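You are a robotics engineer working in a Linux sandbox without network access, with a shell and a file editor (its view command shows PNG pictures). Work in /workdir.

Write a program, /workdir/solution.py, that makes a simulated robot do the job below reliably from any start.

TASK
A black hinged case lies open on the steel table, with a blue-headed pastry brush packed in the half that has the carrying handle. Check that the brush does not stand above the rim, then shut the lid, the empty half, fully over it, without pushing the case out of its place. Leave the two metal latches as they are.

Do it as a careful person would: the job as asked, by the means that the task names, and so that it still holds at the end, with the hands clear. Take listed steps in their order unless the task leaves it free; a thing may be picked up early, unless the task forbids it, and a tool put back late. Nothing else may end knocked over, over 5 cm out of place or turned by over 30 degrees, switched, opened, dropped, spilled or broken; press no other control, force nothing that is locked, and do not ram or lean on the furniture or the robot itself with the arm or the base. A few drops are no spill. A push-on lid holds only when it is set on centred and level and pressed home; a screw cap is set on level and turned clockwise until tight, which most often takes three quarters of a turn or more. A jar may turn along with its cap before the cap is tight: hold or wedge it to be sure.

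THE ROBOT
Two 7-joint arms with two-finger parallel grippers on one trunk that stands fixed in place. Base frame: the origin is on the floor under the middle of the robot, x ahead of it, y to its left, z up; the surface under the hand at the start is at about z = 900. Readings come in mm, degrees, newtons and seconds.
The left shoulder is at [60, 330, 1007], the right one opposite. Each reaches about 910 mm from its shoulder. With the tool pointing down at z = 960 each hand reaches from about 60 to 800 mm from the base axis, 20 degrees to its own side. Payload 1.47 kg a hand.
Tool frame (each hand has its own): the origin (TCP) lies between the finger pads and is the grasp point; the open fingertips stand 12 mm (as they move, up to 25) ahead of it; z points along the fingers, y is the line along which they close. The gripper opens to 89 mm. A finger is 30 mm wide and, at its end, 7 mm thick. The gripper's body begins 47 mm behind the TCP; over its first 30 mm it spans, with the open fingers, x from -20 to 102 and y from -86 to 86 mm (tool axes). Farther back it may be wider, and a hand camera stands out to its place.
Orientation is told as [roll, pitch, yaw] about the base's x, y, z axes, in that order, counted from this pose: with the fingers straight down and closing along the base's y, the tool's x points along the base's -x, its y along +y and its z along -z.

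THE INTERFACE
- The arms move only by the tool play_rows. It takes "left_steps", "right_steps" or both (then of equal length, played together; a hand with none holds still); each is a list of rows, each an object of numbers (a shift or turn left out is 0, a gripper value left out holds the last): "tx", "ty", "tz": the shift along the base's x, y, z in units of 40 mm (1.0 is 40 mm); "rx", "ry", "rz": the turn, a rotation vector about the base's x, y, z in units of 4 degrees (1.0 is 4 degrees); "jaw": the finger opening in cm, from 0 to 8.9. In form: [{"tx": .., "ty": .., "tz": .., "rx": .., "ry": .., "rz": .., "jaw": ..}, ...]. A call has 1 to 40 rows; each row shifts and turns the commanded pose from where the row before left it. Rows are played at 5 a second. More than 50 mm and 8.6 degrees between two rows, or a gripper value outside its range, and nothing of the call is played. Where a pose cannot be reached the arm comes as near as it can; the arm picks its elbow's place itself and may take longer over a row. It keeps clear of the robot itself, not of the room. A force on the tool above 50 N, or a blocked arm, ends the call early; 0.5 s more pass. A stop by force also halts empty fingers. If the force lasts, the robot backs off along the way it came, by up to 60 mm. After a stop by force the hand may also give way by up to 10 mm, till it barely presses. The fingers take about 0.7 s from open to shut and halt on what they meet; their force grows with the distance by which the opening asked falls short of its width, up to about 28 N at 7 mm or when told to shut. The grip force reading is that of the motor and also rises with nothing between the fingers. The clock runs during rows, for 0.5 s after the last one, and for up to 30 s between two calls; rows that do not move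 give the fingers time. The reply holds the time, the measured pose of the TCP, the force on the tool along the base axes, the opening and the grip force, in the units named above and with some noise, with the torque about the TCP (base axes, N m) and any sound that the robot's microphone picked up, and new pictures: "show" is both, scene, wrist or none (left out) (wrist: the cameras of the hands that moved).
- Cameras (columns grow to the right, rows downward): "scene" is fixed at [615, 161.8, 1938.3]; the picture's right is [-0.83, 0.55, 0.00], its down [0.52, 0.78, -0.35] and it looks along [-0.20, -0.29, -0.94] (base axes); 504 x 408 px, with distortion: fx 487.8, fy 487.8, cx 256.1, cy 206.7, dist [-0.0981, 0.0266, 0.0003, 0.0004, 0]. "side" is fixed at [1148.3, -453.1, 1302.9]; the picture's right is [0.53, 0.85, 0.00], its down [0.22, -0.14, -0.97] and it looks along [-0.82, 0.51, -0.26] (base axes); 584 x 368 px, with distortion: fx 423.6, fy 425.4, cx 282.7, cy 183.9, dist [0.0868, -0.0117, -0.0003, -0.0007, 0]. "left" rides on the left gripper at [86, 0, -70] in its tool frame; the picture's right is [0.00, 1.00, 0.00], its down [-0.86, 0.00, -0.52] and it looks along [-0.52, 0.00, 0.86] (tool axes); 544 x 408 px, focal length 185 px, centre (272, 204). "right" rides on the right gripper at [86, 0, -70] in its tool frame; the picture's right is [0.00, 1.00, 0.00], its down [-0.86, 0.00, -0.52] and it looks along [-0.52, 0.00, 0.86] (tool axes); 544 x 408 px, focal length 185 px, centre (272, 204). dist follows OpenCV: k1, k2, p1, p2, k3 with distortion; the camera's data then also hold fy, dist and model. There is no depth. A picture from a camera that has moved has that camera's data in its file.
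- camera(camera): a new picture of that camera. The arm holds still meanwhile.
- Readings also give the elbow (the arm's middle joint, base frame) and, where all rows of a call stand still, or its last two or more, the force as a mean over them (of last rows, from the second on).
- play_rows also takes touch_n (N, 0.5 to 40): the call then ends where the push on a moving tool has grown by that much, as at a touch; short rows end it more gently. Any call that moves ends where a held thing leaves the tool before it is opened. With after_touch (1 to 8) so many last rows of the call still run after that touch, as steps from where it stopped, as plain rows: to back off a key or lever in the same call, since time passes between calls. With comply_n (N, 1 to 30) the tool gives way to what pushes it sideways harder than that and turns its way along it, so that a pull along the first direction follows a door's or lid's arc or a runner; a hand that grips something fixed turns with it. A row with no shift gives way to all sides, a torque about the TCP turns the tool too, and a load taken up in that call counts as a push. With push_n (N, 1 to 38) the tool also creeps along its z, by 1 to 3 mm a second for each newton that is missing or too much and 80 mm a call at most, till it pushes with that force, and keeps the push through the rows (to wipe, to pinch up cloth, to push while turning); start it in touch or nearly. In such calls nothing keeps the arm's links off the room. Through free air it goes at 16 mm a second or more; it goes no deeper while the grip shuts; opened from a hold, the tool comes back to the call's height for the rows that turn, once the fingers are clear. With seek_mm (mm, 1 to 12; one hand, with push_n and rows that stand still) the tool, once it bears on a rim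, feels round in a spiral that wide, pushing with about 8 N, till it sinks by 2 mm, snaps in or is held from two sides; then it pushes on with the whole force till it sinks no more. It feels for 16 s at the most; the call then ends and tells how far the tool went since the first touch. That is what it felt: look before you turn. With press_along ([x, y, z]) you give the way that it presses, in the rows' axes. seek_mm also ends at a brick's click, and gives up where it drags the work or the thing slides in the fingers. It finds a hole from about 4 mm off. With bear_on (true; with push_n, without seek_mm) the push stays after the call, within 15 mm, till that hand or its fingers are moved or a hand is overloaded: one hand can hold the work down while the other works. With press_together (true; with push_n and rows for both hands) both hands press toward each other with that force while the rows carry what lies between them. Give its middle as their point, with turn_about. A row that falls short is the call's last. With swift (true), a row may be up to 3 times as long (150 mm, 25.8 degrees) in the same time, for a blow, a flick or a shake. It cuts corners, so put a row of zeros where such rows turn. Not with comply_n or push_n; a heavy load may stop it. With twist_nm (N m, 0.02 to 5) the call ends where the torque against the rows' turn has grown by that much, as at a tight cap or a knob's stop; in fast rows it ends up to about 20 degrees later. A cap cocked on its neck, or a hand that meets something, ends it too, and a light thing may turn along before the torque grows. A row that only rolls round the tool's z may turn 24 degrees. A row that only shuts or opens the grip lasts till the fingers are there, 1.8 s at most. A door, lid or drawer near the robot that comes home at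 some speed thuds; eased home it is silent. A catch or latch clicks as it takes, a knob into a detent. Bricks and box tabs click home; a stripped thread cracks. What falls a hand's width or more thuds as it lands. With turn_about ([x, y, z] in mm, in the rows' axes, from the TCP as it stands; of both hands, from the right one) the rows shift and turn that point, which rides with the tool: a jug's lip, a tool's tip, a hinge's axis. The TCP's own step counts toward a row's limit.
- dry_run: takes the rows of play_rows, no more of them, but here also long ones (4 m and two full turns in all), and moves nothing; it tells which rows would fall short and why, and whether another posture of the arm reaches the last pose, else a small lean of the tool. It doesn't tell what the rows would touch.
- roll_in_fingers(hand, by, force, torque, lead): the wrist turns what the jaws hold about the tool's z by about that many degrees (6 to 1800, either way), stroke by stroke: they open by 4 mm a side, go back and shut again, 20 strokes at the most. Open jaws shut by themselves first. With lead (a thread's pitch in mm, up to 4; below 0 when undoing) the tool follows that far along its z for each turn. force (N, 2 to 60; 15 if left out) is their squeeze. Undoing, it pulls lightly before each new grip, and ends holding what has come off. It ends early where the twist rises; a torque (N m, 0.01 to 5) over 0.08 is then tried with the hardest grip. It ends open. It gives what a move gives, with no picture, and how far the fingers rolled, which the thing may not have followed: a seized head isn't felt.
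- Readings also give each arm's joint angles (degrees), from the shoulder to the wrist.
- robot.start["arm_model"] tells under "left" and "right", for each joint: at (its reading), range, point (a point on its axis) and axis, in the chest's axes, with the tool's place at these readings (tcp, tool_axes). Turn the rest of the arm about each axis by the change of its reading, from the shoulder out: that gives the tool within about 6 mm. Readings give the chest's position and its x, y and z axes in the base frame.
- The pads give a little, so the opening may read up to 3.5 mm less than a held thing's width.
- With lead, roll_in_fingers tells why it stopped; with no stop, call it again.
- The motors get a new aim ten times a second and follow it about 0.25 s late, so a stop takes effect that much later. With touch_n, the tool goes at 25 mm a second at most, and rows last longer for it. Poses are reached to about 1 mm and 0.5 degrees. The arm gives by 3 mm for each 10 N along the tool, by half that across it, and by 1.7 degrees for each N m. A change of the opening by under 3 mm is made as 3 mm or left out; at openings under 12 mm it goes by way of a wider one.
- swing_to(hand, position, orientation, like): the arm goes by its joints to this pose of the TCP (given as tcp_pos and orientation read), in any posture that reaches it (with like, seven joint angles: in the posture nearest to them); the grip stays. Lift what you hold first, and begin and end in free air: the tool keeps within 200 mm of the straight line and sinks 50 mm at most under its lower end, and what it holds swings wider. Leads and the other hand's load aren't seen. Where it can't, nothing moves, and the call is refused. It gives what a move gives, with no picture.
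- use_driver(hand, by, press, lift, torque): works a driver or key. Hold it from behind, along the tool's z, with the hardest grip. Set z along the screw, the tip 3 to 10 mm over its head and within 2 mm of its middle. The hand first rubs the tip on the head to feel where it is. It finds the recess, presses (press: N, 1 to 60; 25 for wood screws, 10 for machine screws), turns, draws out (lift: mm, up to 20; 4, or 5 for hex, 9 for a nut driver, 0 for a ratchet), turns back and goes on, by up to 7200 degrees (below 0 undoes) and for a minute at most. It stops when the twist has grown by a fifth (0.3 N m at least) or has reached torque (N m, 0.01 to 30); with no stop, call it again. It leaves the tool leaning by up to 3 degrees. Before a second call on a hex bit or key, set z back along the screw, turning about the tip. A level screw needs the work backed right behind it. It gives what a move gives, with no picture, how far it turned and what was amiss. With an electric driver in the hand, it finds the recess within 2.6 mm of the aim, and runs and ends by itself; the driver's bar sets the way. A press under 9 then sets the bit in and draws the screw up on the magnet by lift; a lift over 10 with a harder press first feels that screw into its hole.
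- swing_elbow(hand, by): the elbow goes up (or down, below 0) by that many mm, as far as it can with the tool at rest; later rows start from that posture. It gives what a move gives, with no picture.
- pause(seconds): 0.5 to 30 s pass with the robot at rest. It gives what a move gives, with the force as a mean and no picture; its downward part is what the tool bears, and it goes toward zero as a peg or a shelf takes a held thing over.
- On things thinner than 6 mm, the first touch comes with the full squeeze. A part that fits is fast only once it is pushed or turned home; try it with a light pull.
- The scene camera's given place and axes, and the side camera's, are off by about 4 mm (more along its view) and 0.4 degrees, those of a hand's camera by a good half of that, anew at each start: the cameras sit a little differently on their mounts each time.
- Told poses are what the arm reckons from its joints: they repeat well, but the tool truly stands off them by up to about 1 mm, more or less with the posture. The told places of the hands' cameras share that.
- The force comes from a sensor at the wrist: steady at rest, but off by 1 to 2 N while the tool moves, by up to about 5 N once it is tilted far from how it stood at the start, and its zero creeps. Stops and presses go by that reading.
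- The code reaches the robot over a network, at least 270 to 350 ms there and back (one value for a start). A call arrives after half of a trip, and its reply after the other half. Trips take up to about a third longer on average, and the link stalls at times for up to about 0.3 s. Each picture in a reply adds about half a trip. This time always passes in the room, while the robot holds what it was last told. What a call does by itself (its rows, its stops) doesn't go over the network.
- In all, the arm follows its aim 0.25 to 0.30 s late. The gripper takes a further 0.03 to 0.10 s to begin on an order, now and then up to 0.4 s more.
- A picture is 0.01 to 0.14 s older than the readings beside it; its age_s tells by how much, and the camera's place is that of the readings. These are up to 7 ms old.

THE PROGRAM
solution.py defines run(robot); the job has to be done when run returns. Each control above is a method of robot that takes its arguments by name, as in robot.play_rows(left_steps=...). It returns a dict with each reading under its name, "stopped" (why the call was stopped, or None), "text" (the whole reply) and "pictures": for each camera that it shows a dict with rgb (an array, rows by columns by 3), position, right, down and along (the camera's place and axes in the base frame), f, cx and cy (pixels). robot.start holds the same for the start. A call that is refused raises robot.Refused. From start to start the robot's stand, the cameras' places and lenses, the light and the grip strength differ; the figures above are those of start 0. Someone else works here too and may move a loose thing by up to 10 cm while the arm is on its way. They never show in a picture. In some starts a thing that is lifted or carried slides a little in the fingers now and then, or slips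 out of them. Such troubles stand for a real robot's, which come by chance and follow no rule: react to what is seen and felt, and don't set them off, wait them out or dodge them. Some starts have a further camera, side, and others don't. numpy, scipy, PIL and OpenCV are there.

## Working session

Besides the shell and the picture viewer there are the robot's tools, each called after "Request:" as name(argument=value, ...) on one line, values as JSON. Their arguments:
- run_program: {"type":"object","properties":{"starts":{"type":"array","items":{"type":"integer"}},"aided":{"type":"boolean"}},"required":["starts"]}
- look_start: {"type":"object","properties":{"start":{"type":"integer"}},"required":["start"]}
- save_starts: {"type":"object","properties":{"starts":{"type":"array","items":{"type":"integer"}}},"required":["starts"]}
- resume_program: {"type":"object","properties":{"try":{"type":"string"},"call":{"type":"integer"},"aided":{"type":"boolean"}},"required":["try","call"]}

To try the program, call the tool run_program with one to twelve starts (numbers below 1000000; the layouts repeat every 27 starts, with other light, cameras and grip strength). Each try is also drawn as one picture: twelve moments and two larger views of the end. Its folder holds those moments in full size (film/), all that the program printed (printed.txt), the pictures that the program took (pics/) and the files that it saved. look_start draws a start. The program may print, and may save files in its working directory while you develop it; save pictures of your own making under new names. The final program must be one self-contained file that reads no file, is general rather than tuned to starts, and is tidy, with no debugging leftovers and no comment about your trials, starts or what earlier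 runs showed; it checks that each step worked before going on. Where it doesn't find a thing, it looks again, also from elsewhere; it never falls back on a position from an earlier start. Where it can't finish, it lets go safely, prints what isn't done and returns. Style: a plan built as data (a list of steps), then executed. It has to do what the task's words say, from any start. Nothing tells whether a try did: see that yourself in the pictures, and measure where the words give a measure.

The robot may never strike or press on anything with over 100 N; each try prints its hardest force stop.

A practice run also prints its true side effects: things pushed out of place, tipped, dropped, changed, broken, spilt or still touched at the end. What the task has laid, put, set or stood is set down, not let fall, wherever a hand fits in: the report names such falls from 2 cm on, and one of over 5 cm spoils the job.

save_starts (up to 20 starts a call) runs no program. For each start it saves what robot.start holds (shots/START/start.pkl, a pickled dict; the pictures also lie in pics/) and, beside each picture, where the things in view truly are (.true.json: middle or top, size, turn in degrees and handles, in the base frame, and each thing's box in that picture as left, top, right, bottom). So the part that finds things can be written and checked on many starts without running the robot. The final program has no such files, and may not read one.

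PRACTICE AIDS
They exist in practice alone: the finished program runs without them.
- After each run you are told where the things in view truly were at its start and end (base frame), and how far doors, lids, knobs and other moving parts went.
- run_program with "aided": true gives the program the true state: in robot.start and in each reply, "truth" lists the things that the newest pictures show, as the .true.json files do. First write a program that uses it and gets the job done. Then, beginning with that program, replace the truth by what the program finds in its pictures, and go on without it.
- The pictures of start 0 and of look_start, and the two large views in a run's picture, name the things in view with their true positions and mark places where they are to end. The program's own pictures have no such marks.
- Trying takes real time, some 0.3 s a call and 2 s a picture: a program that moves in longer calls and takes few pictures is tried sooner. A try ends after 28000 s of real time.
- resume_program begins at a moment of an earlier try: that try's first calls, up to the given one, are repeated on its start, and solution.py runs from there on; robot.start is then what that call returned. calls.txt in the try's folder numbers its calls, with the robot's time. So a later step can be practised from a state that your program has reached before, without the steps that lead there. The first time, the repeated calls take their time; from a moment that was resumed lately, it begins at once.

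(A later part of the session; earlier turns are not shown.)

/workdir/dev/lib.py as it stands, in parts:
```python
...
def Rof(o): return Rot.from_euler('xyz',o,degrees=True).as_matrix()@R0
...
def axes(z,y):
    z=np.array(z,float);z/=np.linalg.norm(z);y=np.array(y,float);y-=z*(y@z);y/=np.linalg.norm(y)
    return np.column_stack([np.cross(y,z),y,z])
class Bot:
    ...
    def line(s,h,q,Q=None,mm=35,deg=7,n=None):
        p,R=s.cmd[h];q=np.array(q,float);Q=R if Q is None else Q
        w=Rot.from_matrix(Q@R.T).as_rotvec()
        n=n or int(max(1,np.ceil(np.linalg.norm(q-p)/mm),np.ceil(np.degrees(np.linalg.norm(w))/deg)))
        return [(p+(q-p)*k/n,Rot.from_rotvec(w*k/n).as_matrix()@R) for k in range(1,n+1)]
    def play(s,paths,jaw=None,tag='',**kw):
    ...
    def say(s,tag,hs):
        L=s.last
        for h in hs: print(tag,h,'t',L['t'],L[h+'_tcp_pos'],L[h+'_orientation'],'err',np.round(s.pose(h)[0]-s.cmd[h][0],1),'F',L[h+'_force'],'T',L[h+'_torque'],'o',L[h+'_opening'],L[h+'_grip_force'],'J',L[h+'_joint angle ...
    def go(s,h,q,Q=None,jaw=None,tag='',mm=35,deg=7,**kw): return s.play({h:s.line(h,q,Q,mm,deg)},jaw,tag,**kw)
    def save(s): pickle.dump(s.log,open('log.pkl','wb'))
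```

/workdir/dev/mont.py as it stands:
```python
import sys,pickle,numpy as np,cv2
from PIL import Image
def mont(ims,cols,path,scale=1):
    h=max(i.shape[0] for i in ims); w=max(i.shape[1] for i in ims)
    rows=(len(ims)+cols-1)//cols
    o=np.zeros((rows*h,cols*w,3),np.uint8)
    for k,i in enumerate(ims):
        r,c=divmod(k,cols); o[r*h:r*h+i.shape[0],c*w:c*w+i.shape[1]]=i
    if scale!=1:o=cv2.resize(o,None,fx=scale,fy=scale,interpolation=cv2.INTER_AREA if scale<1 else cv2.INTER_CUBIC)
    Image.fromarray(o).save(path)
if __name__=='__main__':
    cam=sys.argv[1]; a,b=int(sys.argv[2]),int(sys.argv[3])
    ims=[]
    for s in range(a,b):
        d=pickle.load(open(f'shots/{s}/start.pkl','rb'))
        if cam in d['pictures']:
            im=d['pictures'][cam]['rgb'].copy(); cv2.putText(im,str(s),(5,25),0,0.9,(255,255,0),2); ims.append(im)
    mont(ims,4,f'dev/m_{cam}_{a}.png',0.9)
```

View /workdir/runs/003_start1/film.png

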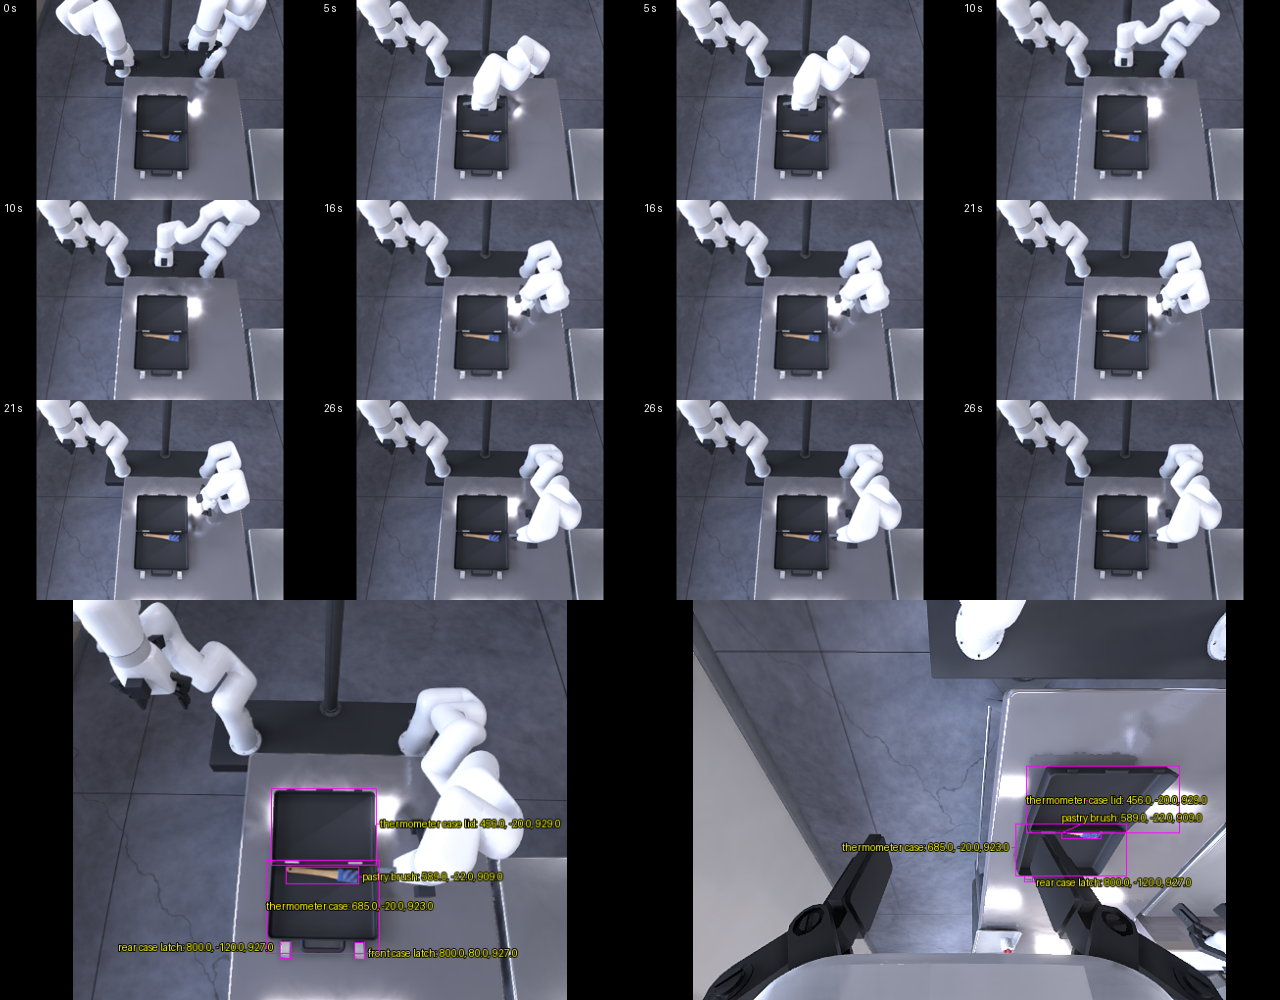

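```bash
cd /workdir; python3 -c "
import sys; sys.path.insert(0,'dev')
from mont import *
r='runs/003_start1/pics/'
L=lambda n,a,b,c,d: cv2.resize((255*(np.array(Image.open(r+n))[a:b,c:d,:3]/255.)**0.65).astype(np.uint8),(816,510),interpolation=cv2.INTER_CUBIC)
mont([L('002_left.png',0,280,48,496),L('003_left.png',0,340,0,544),L('004_left.png',0,340,0,544),L('007_left.png',0,340,0,544)],2,'dev/a.png')
"
```

```text
(no output)
```

View /workdir/dev/a.png

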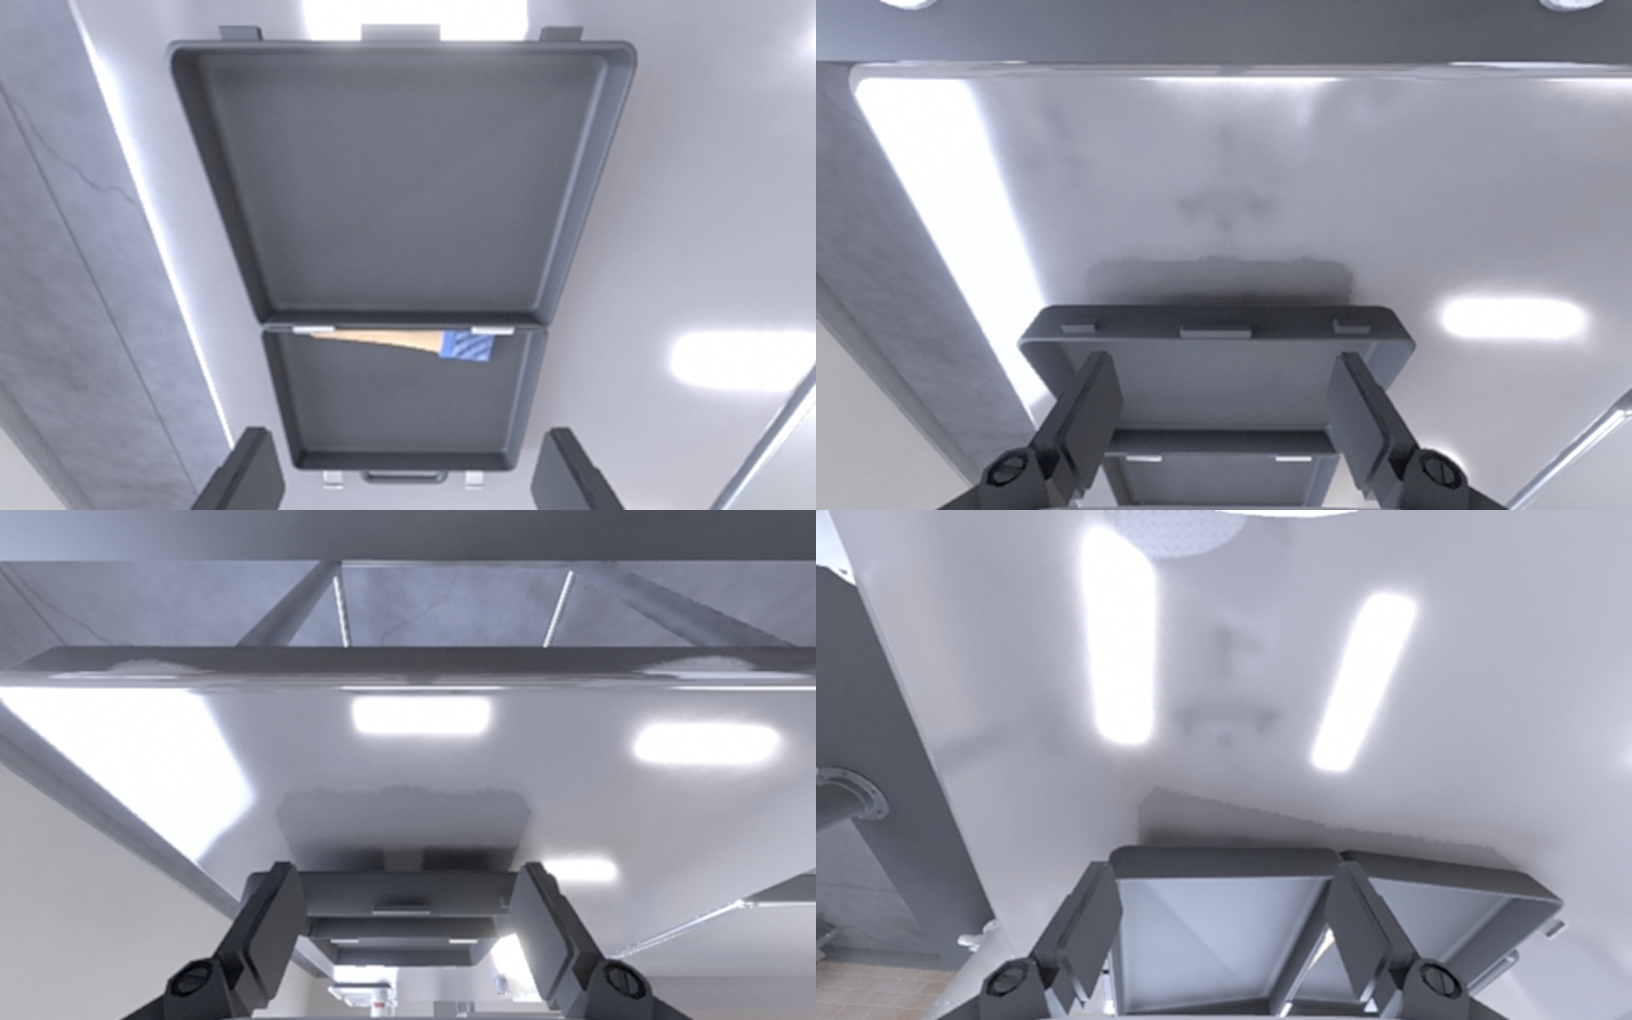

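```bash
cd /workdir; cat dev/lib.py > solution.py; cat >> solution.py <<'E'
def run(robot):
    b=Bot(robot)
    H=np.array(robot.start['truth'][0]['pivot'])
    er=lambda t:np.array([np.cos(np.radians(t)),0,np.sin(np.radians(t))])
    nn=lambda t:er(t+90)
    Y=np.array([0,1.,0])
    def P(t,up=0): return H+170*er(t)+(-5-up)*nn(t)+148.5*Y, axes(nn(t+30),Y)
    b.go('left',*P(170,80),jaw=35,tag='above')
    b.go('left',*P(170),tag='down',mm=10,touch_n=5,show='wrist')
    b.go('left',*P(170),jaw=0,tag='grip')
    def hold(tag):
        b.last=robot.pause(seconds=1); b.say(tag,['left'])
    hold('held')
    def arc(a,c):
        n=int(abs(a-c)/2)
        b.play({'left':[P(t) for t in np.linspace(a,c,n+1)[1:]]},tag='arc%d'%c,show='wrist'); hold('h')
    arc(170,160);arc(160,150);arc(150,160);arc(160,130)
    b.go('left',*P(130),jaw=35,tag='open')
    hold('free'); 
    b.go('left',*P(130,60),tag='out',show='both')
    robot.pause(seconds=5)
    b.go('left',*P(130,80),tag='out',show='both')
    b.save()
E
```

```text
(no output)
```

Request:
run_program(starts=[1], aided=true)

```text
start 1: the program ran to its end; ended at 41 s after 17 calls; force stops 0; side effects: none; picture: runs/004_start1/film.png
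truly, at the start (base frame, mm): thermometer case lid middle [456.0, -20.0, 929.0], turned to 170.0 degrees (shut 0.0, open 170.0)
truly, at the end (base frame, mm): thermometer case lid middle [457.0, -20.0, 929.0], turned to 170.0 degrees (shut 0.0, open 170.0); pastry brush middle [590.0, -21.0, 909.0], turned 84.0 degrees; thermometer case middle [685.0, -20.0, 923.0], turned 0.0 degrees; front case latch middle [801.0, 80.0, 927.0], turned to 80.0 degrees (shut 0.0, open 80.0); rear case latch middle [801.0, -120.0, 927.0], turned to 80.0 degrees (shut 0.0, open 80.0)
truly, parts that move: thermometer case lid turns from 0 (shut) to 170 (open) degrees: 170 at the start, 130.2 to 170 on the way, 170 at the end; front case latch turns from 0 (shut) to 80 (open) degrees: 80 at the start, 80 to 80 on the way, 80 at the end; rear case latch turns from 0 (shut) to 80 (open) degrees: 80 at the start, 80 to 80 on the way, 80 at the end
 [] [170.0]
held left t 10.2 [398.0, 128.3, 976.1] [-0.1, -19.9, 0.0] err [-0.5 -0.2 -1.3] F [0.4, -0.2, 0.3] T [0.02, -0.07, 0.1] o 4.1 26.7 J [34.4, -26.6, 1.3, 146.3, -15.4, 44.9, -134.9]  [] [170.0]
arc160 left t 12.3 [406.4, 128.4, 1004.0] [-0.1, -9.9, 0.0] err [-0.6 -0.1 -1.8] F [-1.0, 0.1, -2.7] T [0.01, 0.01, 0.03] o 4.1 26.3 J [36.5, -21.1, -3.3, 134.1, -7.6, 58.9, -143.2]  [] [160.2]
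h left t 14.4 [406.5, 128.4, 1004.2] [-0.1, -9.8, 0.0] err [-0.5 -0.1 -1.6] F [-1.6, -0.2, -3.2] T [0.04, 0.08, 0.03] o 4.1 25.8 J [36.5, -21.0, -3.3, 134.0, -7.6, 59.0, -143.2]  [] [160.1]
arc150 left t 16.3 [420.0, 128.6, 1031.0] [0.1, 0.2, 0.0] err [-0.3  0.1 -1.3] F [-2.8, 2.4, -1.7] T [0.02, 0.0, 0.02] o 4.1 26.1 J [36.7, -12.7, -6.7, 119.6, -1.5, 73.2, -149.5]  [] [150.1]
h left t 18.4 [419.9, 128.5, 1031.0] [0.1, 0.2, 0.0] err [-0.4  0.  -1.3] F [-2.5, 2.1, -1.9] T [0.03, 0.0, 0.04] o 4.1 26.1 J [36.7, -12.7, -6.7, 119.7, -1.5, 73.2, -149.4]  [] [150.1]
arc160 left t 20.4 [407.1, 128.2, 1004.5] [0.1, -9.9, 0.0] err [ 0.1 -0.3 -1.3] F [1.9, -0.1, -3.6] T [-0.04, 0.05, 0.0] o 4.1 26.3 J [36.5, -20.9, -3.2, 133.8, -7.8, 59.0, -143.0]  [] [160.1]
h left t 22.5 [407.0, 128.1, 1004.2] [0.2, -10.0, 0.0] err [ 0.  -0.4 -1.6] F [2.1, -0.4, -3.0] T [-0.07, -0.07, -0.01] o 4.1 26.3 J [36.5, -20.9, -3.1, 133.9, -7.9, 58.9, -142.9]  [] [160.2]
arc130 left t 26.5 [458.8, 128.6, 1075.0] [0.0, 20.1, -0.1] err [-0.8  0.1 -1.4] F [-1.1, 0.1, -2.4] T [-0.04, -0.02, 0.01] o 4.1 26.2 J [32.4, 10.4, -11.4, 85.2, 9.2, 103.4, -158.6]  [] [130.2]
h left t 28.6 [458.6, 128.6, 1074.8] [0.1, 20.0, 0.0] err [-1.   0.1 -1.6] F [-1.4, 0.9, -1.5] T [-0.03, -0.11, 0.01] o 4.1 25.6 J [32.4, 10.3, -11.4, 85.3, 9.2, 103.3, -158.5]  [] [130.3]
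open left t 30.1 [459.7, 128.8, 1075.8] [0.1, 20.0, 0.0] err [ 0.1  0.3 -0.6] F [-0.4, 0.4, -0.5] T [-0.07, -0.03, 0.02] o 34.9 0.0 J [32.3, 10.5, -11.4, 84.8, 9.2, 103.5, -158.6]  [] [170.0]
free left t 32.0 [459.6, 128.8, 1075.8] [0.1, 20.0, 0.0] err [ 0.   0.3 -0.6] F [-0.4, 0.3, -0.5] T [-0.05, -0.04, 0.01] o 34.9 0.1 J [32.3, 10.5, -11.4, 84.8, 9.2, 103.5, -158.6]  [] [170.0]
out left t 33.4 [505.8, 128.8, 1114.2] [0.0, 19.9, 0.0] err [ 0.3  0.3 -0.8] F [-0.2, 0.5, -0.5] T [-0.06, -0.02, 0.01] o 34.9 0.2 J [28.2, 23.4, -11.7, 60.6, 11.3, 115.3, -160.3]  [] [170.0]
out left t 40.8 [520.7, 128.3, 1127.5] [0.0, 19.9, -0.1] err [-0.1 -0.2 -0.4] F [-0.7, 0.9, 0.1] T [-0.12, -0.1, 0.04] o 34.9 0.1 J [25.9, 30.0, -11.3, 48.0, 12.5, 121.3, -160.2]  [] [170.0]
```

```bash
cd /workdir; cat dev/lib.py > solution.py; cat >> solution.py <<'E'
def run(robot):
    b=Bot(robot)
    b.go('left',[400,260,1100],Rof([0,0,90]),jaw=0,tag='above')
    for name,z,y in [('v',[0,0,-1],[-1,0,0]),('a',[0,.5,-.866],[-1,0,0]),('b',[0,-.707,-.707],[-1,0,0]),('c',[.5,0,-.866],[-1,0,0]),('d',[.707,0,-.707],[-1,0,0])]:
        R=axes(z,y)
        b.go('left',[480,260,990],tag='_')
        b.go('left',[480,260,945],R,tag='_')
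        b.go('left',[480,260,905],R,mm=2,touch_n=3,tag='_')
        b.last=robot.pause(seconds=1); b.say('touch '+name,['left'])
    b.go('left',[480,260,1000],tag='_',show='both')
    b.save()
E
sed -i 's/        L=s.last$/        L=s.last\n        if tag=="_" and not (L["stopped"] or "reach" in L["text"]): return/' dev/lib.py solution.py
cat > dev/kin.py <<'E'
import pickle,numpy as np
from scipy.spatial.transform import Rotation as Rot
M=pickle.load(open('/workdir/shots/0/start.pkl','rb'))['arm_model']
def fk(h,q,pts=False):
    m=M[h];T=np.eye(4);P=[];A=[]
    for a,p,q0,qq in zip(m['axis'],m['point'],m['at'],q):
        a=np.array(a)/np.linalg.norm(a);p=np.array(p)
        P.append(T[:3,:3]@p+T[:3,3]+[0,0,1007]);A.append(T[:3,:3]@a)
        R=Rot.from_rotvec(a*np.radians(qq-q0)).as_matrix();S=np.eye(4);S[:3,:3]=R;S[:3,3]=p-R@p;T=T@S
    p=T[:3,:3]@m['tcp']+T[:3,3]+[0,0,1007];R=T[:3,:3]@np.array(m['tool_axes']).T
    return (p,R,np.array(P),np.array(A)) if pts else (p,R)
E
```

```text
(no output)
```

Request:
run_program(starts=[1], aided=true)

```text
start 1: the program ran to its end; ended at 49 s after 22 calls; force stops 0; side effects: none; picture: runs/005_start1/film.png
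truly, at the start (base frame, mm): thermometer case lid middle [456.0, -20.0, 929.0], turned to 170.0 degrees (shut 0.0, open 170.0)
truly, at the end (base frame, mm): thermometer case lid middle [456.0, -20.0, 929.0], turned to 170.0 degrees (shut 0.0, open 170.0); pastry brush middle [589.0, -22.0, 909.0], turned 84.0 degrees; thermometer case middle [685.0, -20.0, 923.0], turned 0.0 degrees; front case latch middle [800.0, 80.0, 927.0], turned to 80.0 degrees (shut 0.0, open 80.0)
truly, parts that move: thermometer case lid turns from 0 (shut) to 170 (open) degrees: 170 at the start, 170 to 170 on the way, 170 at the end; front case latch turns from 0 (shut) to 80 (open) degrees: 80 at the start, 80 to 80 on the way, 80 at the end
3] stopped in row 13 (left hand): the force on the tool changed by as much as was asked; the commanded pose now lies on the row's line, as far along as the tool got [] [170.0]
touch v left t 11.9 [479.5, 260.6, 924.1] [0.1, 0.1, 90.0] err [0.1 0.  0. ] F [-0.3, 0.0, 0.1] T [0.01, -0.05, 0.0] o 0.0 23.1 J [14.2, -5.4, -4.8, 130.3, -0.4, 55.2, -80.3]  [] [170.0]
_ left t 17.0 [480.9, 259.6, 941.6] [-0.1, -29.9, 89.9] err [0. 0. 0.] F [-0.2, 0.9, 0.4] T [-0.11, -0.04, -0.03] o 0.0 22.5 J [18.3, 1.7, 5.0, 121.2, -28.9, 72.2, -54.1] stopped in row 4 (left hand): the force on the tool changed by as much as was asked; the commanded pose now lies on the row's line, as far along as the tool got [] [170.0]
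touch a left t 18.9 [480.7, 259.6, 941.6] [0.0, -29.9, 89.9] err [-0.2  0.   0. ] F [0.2, 1.0, 0.5] T [-0.13, -0.02, 0.02] o 0.0 22.9 J [18.3, 1.7, 5.0, 121.2, -28.9, 72.3, -54.0]  [] [170.0]
_ left t 26.4 [479.7, 260.0, 927.6] [0.4, 44.9, 90.2] err [0. 0. 0.] F [0.5, 0.1, 0.3] T [-0.03, 0.02, -0.04] o 0.0 22.7 J [9.1, 0.9, -20.4, 129.7, 47.9, 69.5, -127.1] stopped in row 11 (left hand): the force on the tool changed by as much as was asked; the commanded pose now lies on the row's line, as far along as the tool got [] [170.0]
touch b left t 28.3 [479.7, 260.0, 927.6] [0.3, 44.8, 90.2] err [0. 0. 0.] F [0.3, 0.1, -0.1] T [-0.03, 0.03, -0.04] o 0.0 23.1 J [9.1, 0.9, -20.4, 129.7, 47.9, 69.5, -127.1]  [] [170.0]
_ left t 36.0 [480.1, 260.2, 923.1] [-30.1, 0.0, 90.0] err [0. 0. 0.] F [0.0, -0.3, 0.3] T [0.04, 0.03, 0.03] o 0.0 22.6 J [-5.8, -20.8, 17.6, 157.5, 0.2, 12.9, -77.9] stopped in row 13 (left hand): the force on the tool changed by as much as was asked; the commanded pose now lies on the row's line, as far along as the tool got [] [170.0]
touch c left t 37.8 [480.3, 260.1, 923.1] [-30.1, 0.1, 90.0] err [ 0.2 -0.1  0. ] F [0.2, -0.2, 0.1] T [0.03, 0.03, 0.03] o 0.0 22.6 J [-5.8, -20.8, 17.6, 157.5, 0.2, 12.9, -77.9]  [] [170.0]
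_ left t 44.5 [479.8, 259.9, 920.5] [-45.1, -0.1, 90.1] err [0. 0. 0.] F [0.2, -0.2, 0.3] T [0.02, -0.02, 0.01] o 0.0 22.4 J [-21.9, -21.3, 35.2, 167.6, -1.8, -13.9, -71.7] stopped in row 15 (left hand): the force on the tool changed by as much as was asked; the commanded pose now lies on the row's line, as far along as the tool got [] [170.0]
touch d left t 46.5 [479.8, 259.9, 920.6] [-45.2, -0.1, 90.1] err [0.  0.  0.1] F [0.1, -0.2, -0.2] T [0.02, -0.01, 0.02] o 0.0 22.7 J [-21.9, -21.3, 35.2, 167.6, -1.8, -13.9, -71.7]  [] [170.0]
```

```bash
cd /workdir; grep -E '^touch' $(ls -d runs/* | tail -1)/printed.txt
```

```text
touch v left t 11.9 [479.5, 260.6, 924.1] [0.1, 0.1, 90.0] err [0.1 0.  0. ] F [-0.3, 0.0, 0.1] T [0.01, -0.05, 0.0] o 0.0 23.1 J [14.2, -5.4, -4.8, 130.3, -0.4, 55.2, -80.3]  [] [170.0]
touch a left t 18.9 [480.7, 259.6, 941.6] [0.0, -29.9, 89.9] err [-0.2  0.   0. ] F [0.2, 1.0, 0.5] T [-0.13, -0.02, 0.02] o 0.0 22.9 J [18.3, 1.7, 5.0, 121.2, -28.9, 72.3, -54.0]  [] [170.0]
touch b left t 28.3 [479.7, 260.0, 927.6] [0.3, 44.8, 90.2] err [0. 0. 0.] F [0.3, 0.1, -0.1] T [-0.03, 0.03, -0.04] o 0.0 23.1 J [9.1, 0.9, -20.4, 129.7, 47.9, 69.5, -127.1]  [] [170.0]
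touch c left t 37.8 [480.3, 260.1, 923.1] [-30.1, 0.1, 90.0] err [ 0.2 -0.1  0. ] F [0.2, -0.2, 0.1] T [0.03, 0.03, 0.03] o 0.0 22.6 J [-5.8, -20.8, 17.6, 157.5, 0.2, 12.9, -77.9]  [] [170.0]
touch d left t 46.5 [479.8, 259.9, 920.6] [-45.2, -0.1, 90.1] err [0.  0.  0.1] F [0.1, -0.2, -0.2] T [0.02, -0.01, 0.02] o 0.0 22.7 J [-21.9, -21.3, 35.2, 167.6, -1.8, -13.9, -71.7]  [] [170.0]
```

```bash
cd /workdir; python3 - <<'E'
s=open('dev/lib.py').read()
a=s.index("        for h in hs: print(");b=s.index("    def go(")
s=s[:a]+'''        tr=[t for t in L.get('truth',[]) if 'lid' in t['name']]
        print(tag,L['t'],*[f"{h[0]} {L[h+'_tcp_pos']} F{L[h+'_force']}" for h in hs],[(t['now'],t['pivot']) for t in tr],(L['stopped'] or '')[:90],[l[:150] for l in L['text'].split('\\n') if not l.startswith(('t:','left_','right_','chest','stopped','left joints','right joints'))] or '')
'''+s[b:]
open('dev/lib.py','w').write(s)
E
cat dev/lib.py > solution.py; cat >> solution.py <<'E'
def run(robot):
    b=Bot(robot)
    H=np.array(robot.start['truth'][0]['pivot'])
    er=lambda t:np.array([np.cos(np.radians(t)),0,np.sin(np.radians(t))])
    nn=lambda t:er(t+90)
    Y=np.array([0,1.,0]);S={'left':1,'right':-1}
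    def P(h,t,gap=0,up=0):
        s=S[h];R=axes([0,-s,-1],[-s,0,0])
        c=H+175*er(t)+17*nn(t)+s*(150+gap)*Y+[0,0,up]
        return c-R@[15,0,24],R
    def both(t,gap=0,up=0,mm=35,**kw):
        n=max(len(b.line(h,*P(h,t,gap,up),mm=mm)) for h in S)
        return b.play({h:b.line(h,*P(h,t,gap,up),n=n) for h in S},**kw)
    def hold(tag):
        b.last=robot.pause(seconds=1); b.say(tag,S)
    both(170,40,120,jaw=0,tag='above')
    both(170,25,0,tag='beside',show='both')
    both(170,3,0,mm=8,tag='near')
    both(170,-1,0,mm=1,tag='on')
    both(170,-3,0,mm=1,tag='press',show='wrist')
    hold('h')
    def arc(a,c,st=2.5):
        n=int(abs(a-c)/st)
        b.play({h:[P(h,t,-3) for t in np.linspace(a,c,n+1)[1:]]+[P(h,c,-3)]*2 for h in S},tag='arc%d'%c,show='both')
    T=[170,160,130,100,70,40,15]
    for a,c in zip(T,T[1:]):arc(a,c)
    arc(15,4,1);arc(4,0,.5)
    both(0,25,0,mm=4,tag='off',show='both')
    both(0,60,100,tag='away',show='both')
    b.save()
E
```

```text
(no output)
```

Request:
run_program(starts=[1], aided=true)

```text
start 1: the program ran to its end; ended at 51 s after 16 calls; force stops 0; side effects: none; picture: runs/006_start1/film.png
truly, at the start (base frame, mm): thermometer case lid middle [456.0, -20.0, 929.0], turned to 170.0 degrees (shut 0.0, open 170.0)
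truly, at the end (base frame, mm): thermometer case lid middle [670.0, -20.0, 975.0], turned to -0.0 degrees (shut 0.0, open 170.0); rear case latch middle [801.0, -120.0, 927.0], turned to 80.0 degrees (shut 0.0, open 80.0); front case latch middle [801.0, 80.0, 927.0], turned to 80.0 degrees (shut 0.0, open 80.0); thermometer case middle [686.0, -20.0, 923.0], turned 2.0 degrees; pastry brush middle [590.0, -22.0, 909.0], turned 84.0 degrees
truly, parts that move: thermometer case lid turns from 0 (shut) to 170 (open) degrees: 170 at the start, -0 to 170 on the way, -0 at the end; front case latch turns from 0 (shut) to 80 (open) degrees: 80 at the start, 80 to 80 on the way, 80 at the end; rear case latch turns from 0 (shut) to 80 (open) degrees: 80 at the start, 80 to 80 on the way, 80 at the end
above 3.8 l [389.0, 197.5, 1083.6] F[0.7, 0.1, -0.1] r [388.9, -237.6, 1083.9] F[0.1, 0.2, -0.8] [(170.0, [565.0, -20.0, 943.0])]  
beside 5.7 l [389.2, 181.9, 963.3] F[0.8, -0.2, -0.3] r [389.2, -222.3, 963.1] F[-0.2, 0.5, -0.6] [(170.0, [565.0, -20.0, 943.0])]  
near 7.8 l [388.6, 159.4, 963.3] F[0.5, 0.1, -0.5] r [389.2, -200.2, 964.1] F[0.1, 0.5, -0.5] [(170.0, [565.0, -20.0, 943.0])]  
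on 9.7 l [388.9, 157.9, 963.3] F[-1.0, 5.1, -0.3] r [389.2, -197.4, 964.1] F[-0.5, -2.2, -0.5] [(170.0, [565.0, -20.0, 943.0])]  
press 11.1 l [389.0, 157.6, 963.3] F[-1.9, 9.6, -0.4] r [389.4, -197.5, 964.2] F[-1.7, -8.0, -0.5] [(170.0, [565.0, -20.0, 943.0])]  
h 13.4 l [389.1, 157.6, 963.3] F[-1.8, 9.5, -0.4] r [389.4, -197.5, 964.2] F[-1.7, -8.0, -0.5] [(170.0, [565.0, -20.0, 943.0])]  
arc160 15.6 l [394.6, 157.3, 993.1] F[0.3, 6.4, -1.9] r [394.8, -197.8, 993.5] F[-1.1, -7.2, -1.7] [(160.3, [565.0, -20.0, 942.0])]  
arc130 19.9 l [439.5, 157.3, 1072.9] F[-0.9, 7.7, -1.1] r [439.6, -197.8, 1073.3] F[-0.9, -6.0, -1.1] [(130.6, [566.0, -20.0, 942.0])]  
arc100 24.4 l [517.7, 157.4, 1119.4] F[-0.8, 5.9, -0.9] r [517.9, -197.3, 1120.1] F[-0.3, -4.4, 0.2] [(101.0, [566.0, -20.0, 942.0])]  
arc70 28.7 l [608.5, 157.6, 1120.5] F[1.2, 5.0, 0.7] r [608.4, -197.4, 1120.9] F[-0.5, -3.3, 0.6] [(71.5, [566.0, -20.0, 942.0])]  
arc40 33.0 l [688.0, 157.8, 1075.7] F[1.9, 4.2, 0.0] r [687.9, -197.4, 1075.7] F[0.4, -3.4, -0.6] [(41.3, [566.0, -20.0, 942.0])]  
arc15 37.0 l [729.6, 157.8, 1011.0] F[1.1, 4.6, -1.0] r [729.3, -197.0, 1011.8] F[-0.1, -3.4, -1.1] [(15.6, [566.0, -20.0, 942.0])]  
arc4 41.1 l [738.1, 158.1, 978.0] F[1.4, 4.5, -1.9] r [737.9, -197.1, 978.9] F[0.6, -2.9, -0.9] [(4.1, [566.0, -20.0, 942.0])]  
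arc0 44.6 l [739.6, 157.9, 966.4] F[0.8, 5.1, -1.0] r [739.4, -197.3, 967.5] F[-1.1, -3.8, 0.3] [(-0.0, [566.0, -20.0, 942.0])]  
off 47.5 l [738.7, 182.4, 966.6] F[0.4, 0.0, -0.9] r [739.2, -222.0, 967.8] F[-0.1, 0.0, -0.4] [(-0.0, [566.0, -20.0, 942.0])]  
away 49.8 l [738.9, 216.8, 1068.3] F[0.1, -0.2, -0.9] r [737.9, -252.6, 1051.9] F[-0.1, -0.7, -0.7] [(-0.0, [566.0, -20.0, 942.0])]  ['right hand out of reach, approached as far as the arm can: row 4 (row 4: the arm is stretched; short by 17.0 mm and 0.0 degrees)']
```

```bash
cd /workdir; head -8 $(ls -d runs/* | tail -1)/printed.txt
```

```text
above 3.8 l [389.0, 197.5, 1083.6] F[0.7, 0.1, -0.1] r [388.9, -237.6, 1083.9] F[0.1, 0.2, -0.8] [(170.0, [565.0, -20.0, 943.0])]  
beside 5.7 l [389.2, 181.9, 963.3] F[0.8, -0.2, -0.3] r [389.2, -222.3, 963.1] F[-0.2, 0.5, -0.6] [(170.0, [565.0, -20.0, 943.0])]  
near 7.8 l [388.6, 159.4, 963.3] F[0.5, 0.1, -0.5] r [389.2, -200.2, 964.1] F[0.1, 0.5, -0.5] [(170.0, [565.0, -20.0, 943.0])]  
on 9.7 l [388.9, 157.9, 963.3] F[-1.0, 5.1, -0.3] r [389.2, -197.4, 964.1] F[-0.5, -2.2, -0.5] [(170.0, [565.0, -20.0, 943.0])]  
press 11.1 l [389.0, 157.6, 963.3] F[-1.9, 9.6, -0.4] r [389.4, -197.5, 964.2] F[-1.7, -8.0, -0.5] [(170.0, [565.0, -20.0, 943.0])]  
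h 13.4 l [389.1, 157.6, 963.3] F[-1.8, 9.5, -0.4] r [389.4, -197.5, 964.2] F[-1.7, -8.0, -0.5] [(170.0, [565.0, -20.0, 943.0])]  
arc160 15.6 l [394.6, 157.3, 993.1] F[0.3, 6.4, -1.9] r [394.8, -197.8, 993.5] F[-1.1, -7.2, -1.7] [(160.3, [565.0, -20.0, 942.0])]  
arc130 19.9 l [439.5, 157.3, 1072.9] F[-0.9, 7.7, -1.1] r [439.6, -197.8, 1073.3] F[-0.9, -6.0, -1.1] [(130.6, [566.0, -20.0, 942.0])]  
```

```bash
cd /workdir; ls runs/006_start1/pics | grep png | tr '\n' ' '; python3 -c "
import sys; sys.path.insert(0,'dev')
from mont import *
import pickle
L=pickle.load(open('runs/006_start1/log.pkl','rb'))
g=lambda im:(255*(im/255.)**0.7).astype(np.uint8)
ims=[]
for tag in ['beside','arc100','off','away']:
    r=[x for t,x in L if t==tag][0]
    ims+=[g(r['pictures'][c]['rgb']) for c in ['scene','left','right']]
mont(ims,3,'dev/a.png')
for t,x in L: print(t,x['left_joint angles'],x['right_joint angles'],x['left_elbow'][2],x['right_elbow'][2])
"
```

```text
000_left.png 000_right.png 000_scene.png 000_side.png 002_left.png 002_right.png 002_scene.png 005_left.png 005_right.png 008_left.png 008_right.png 008_scene.png 009_left.png 009_right.png 009_scene.png 010_left.png 010_right.png 010_scene.png 011_left.png 011_right.png 011_scene.png 012_left.png 012_right.png 012_scene.png 013_left.png 013_right.png 013_scene.png 014_left.png 014_right.png 014_scene.png 015_left.png 015_right.png 015_scene.png 016_left.png 016_right.png 016_scene.png 017_left.png 017_right.png 017_scene.png above [15.0, -30.2, -16.3, 135.0, 38.1, 76.8, -98.9] [43.3, -40.7, -42.2, 134.8, 19.4, 72.3, -87.6] 1286.1 1254.2
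beside [17.7, -23.5, -16.5, 148.5, 45.3, 61.1, -112.6] [47.0, -35.1, -49.9, 149.1, 22.8, 55.7, -100.6] 1296.0 1266.0
near [19.6, -23.3, -14.0, 148.8, 47.6, 58.6, -111.0] [48.9, -34.7, -47.7, 149.8, 24.9, 53.0, -99.0] 1295.8 1268.0
on [19.8, -23.1, -13.9, 148.7, 47.8, 58.4, -110.8] [49.1, -34.6, -47.4, 150.0, 25.2, 52.6, -98.8] 1296.0 1268.0
press [19.8, -23.2, -13.8, 148.7, 47.8, 58.3, -110.7] [49.1, -34.5, -47.3, 149.9, 25.1, 52.6, -98.7] 1296.0 1269.1
arc160 [19.2, -24.7, -13.4, 145.4, 45.4, 61.6, -106.5] [48.1, -35.5, -45.1, 146.3, 24.1, 56.4, -95.1] 1293.8 1267.1
arc130 [19.3, -19.5, -14.6, 128.8, 42.5, 71.0, -99.2] [53.4, -30.0, -47.2, 129.4, 24.7, 66.3, -89.7] 1299.9 1279.1
arc100 [19.2, -4.5, -17.4, 107.3, 44.4, 79.1, -97.4] [64.5, -9.7, -63.4, 106.9, 37.0, 78.9, -96.2] 1303.0 1299.9
arc70 [15.6, 14.5, -18.3, 84.9, 49.5, 85.5, -97.8] [42.7, 25.6, -63.9, 81.8, 65.4, 101.5, -106.8] 1278.0 1261.2
arc40 [10.3, 33.2, -16.1, 65.1, 53.5, 87.7, -97.9] [25.3, 43.2, -55.4, 61.6, 77.0, 104.8, -104.9] 1224.9 1199.8
arc15 [7.5, 45.2, -14.0, 55.4, 54.7, 85.9, -99.3] [18.2, 53.3, -49.9, 52.2, 80.5, 101.5, -105.2] 1177.0 1155.1
arc4 [7.2, 48.1, -13.2, 55.5, 54.9, 83.5, -101.3] [17.6, 55.9, -48.3, 52.4, 80.8, 99.2, -107.1] 1165.0 1142.0
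arc0 [7.3, 48.7, -12.9, 56.2, 55.0, 82.5, -102.2] [18.5, 57.5, -50.6, 52.8, 83.1, 99.5, -108.0] 1162.0 1136.0
off [4.7, 49.0, -12.7, 55.6, 54.7, 84.5, -103.7] [15.3, 57.9, -49.9, 51.3, 82.5, 101.2, -109.1] 1160.9 1133.8
away [-4.6, 60.6, -9.0, 19.5, 53.8, 102.2, -88.3] [-3.0, 64.0, -43.5, 19.0, 85.3, 109.6, -92.9] 1105.0 1101.1
```

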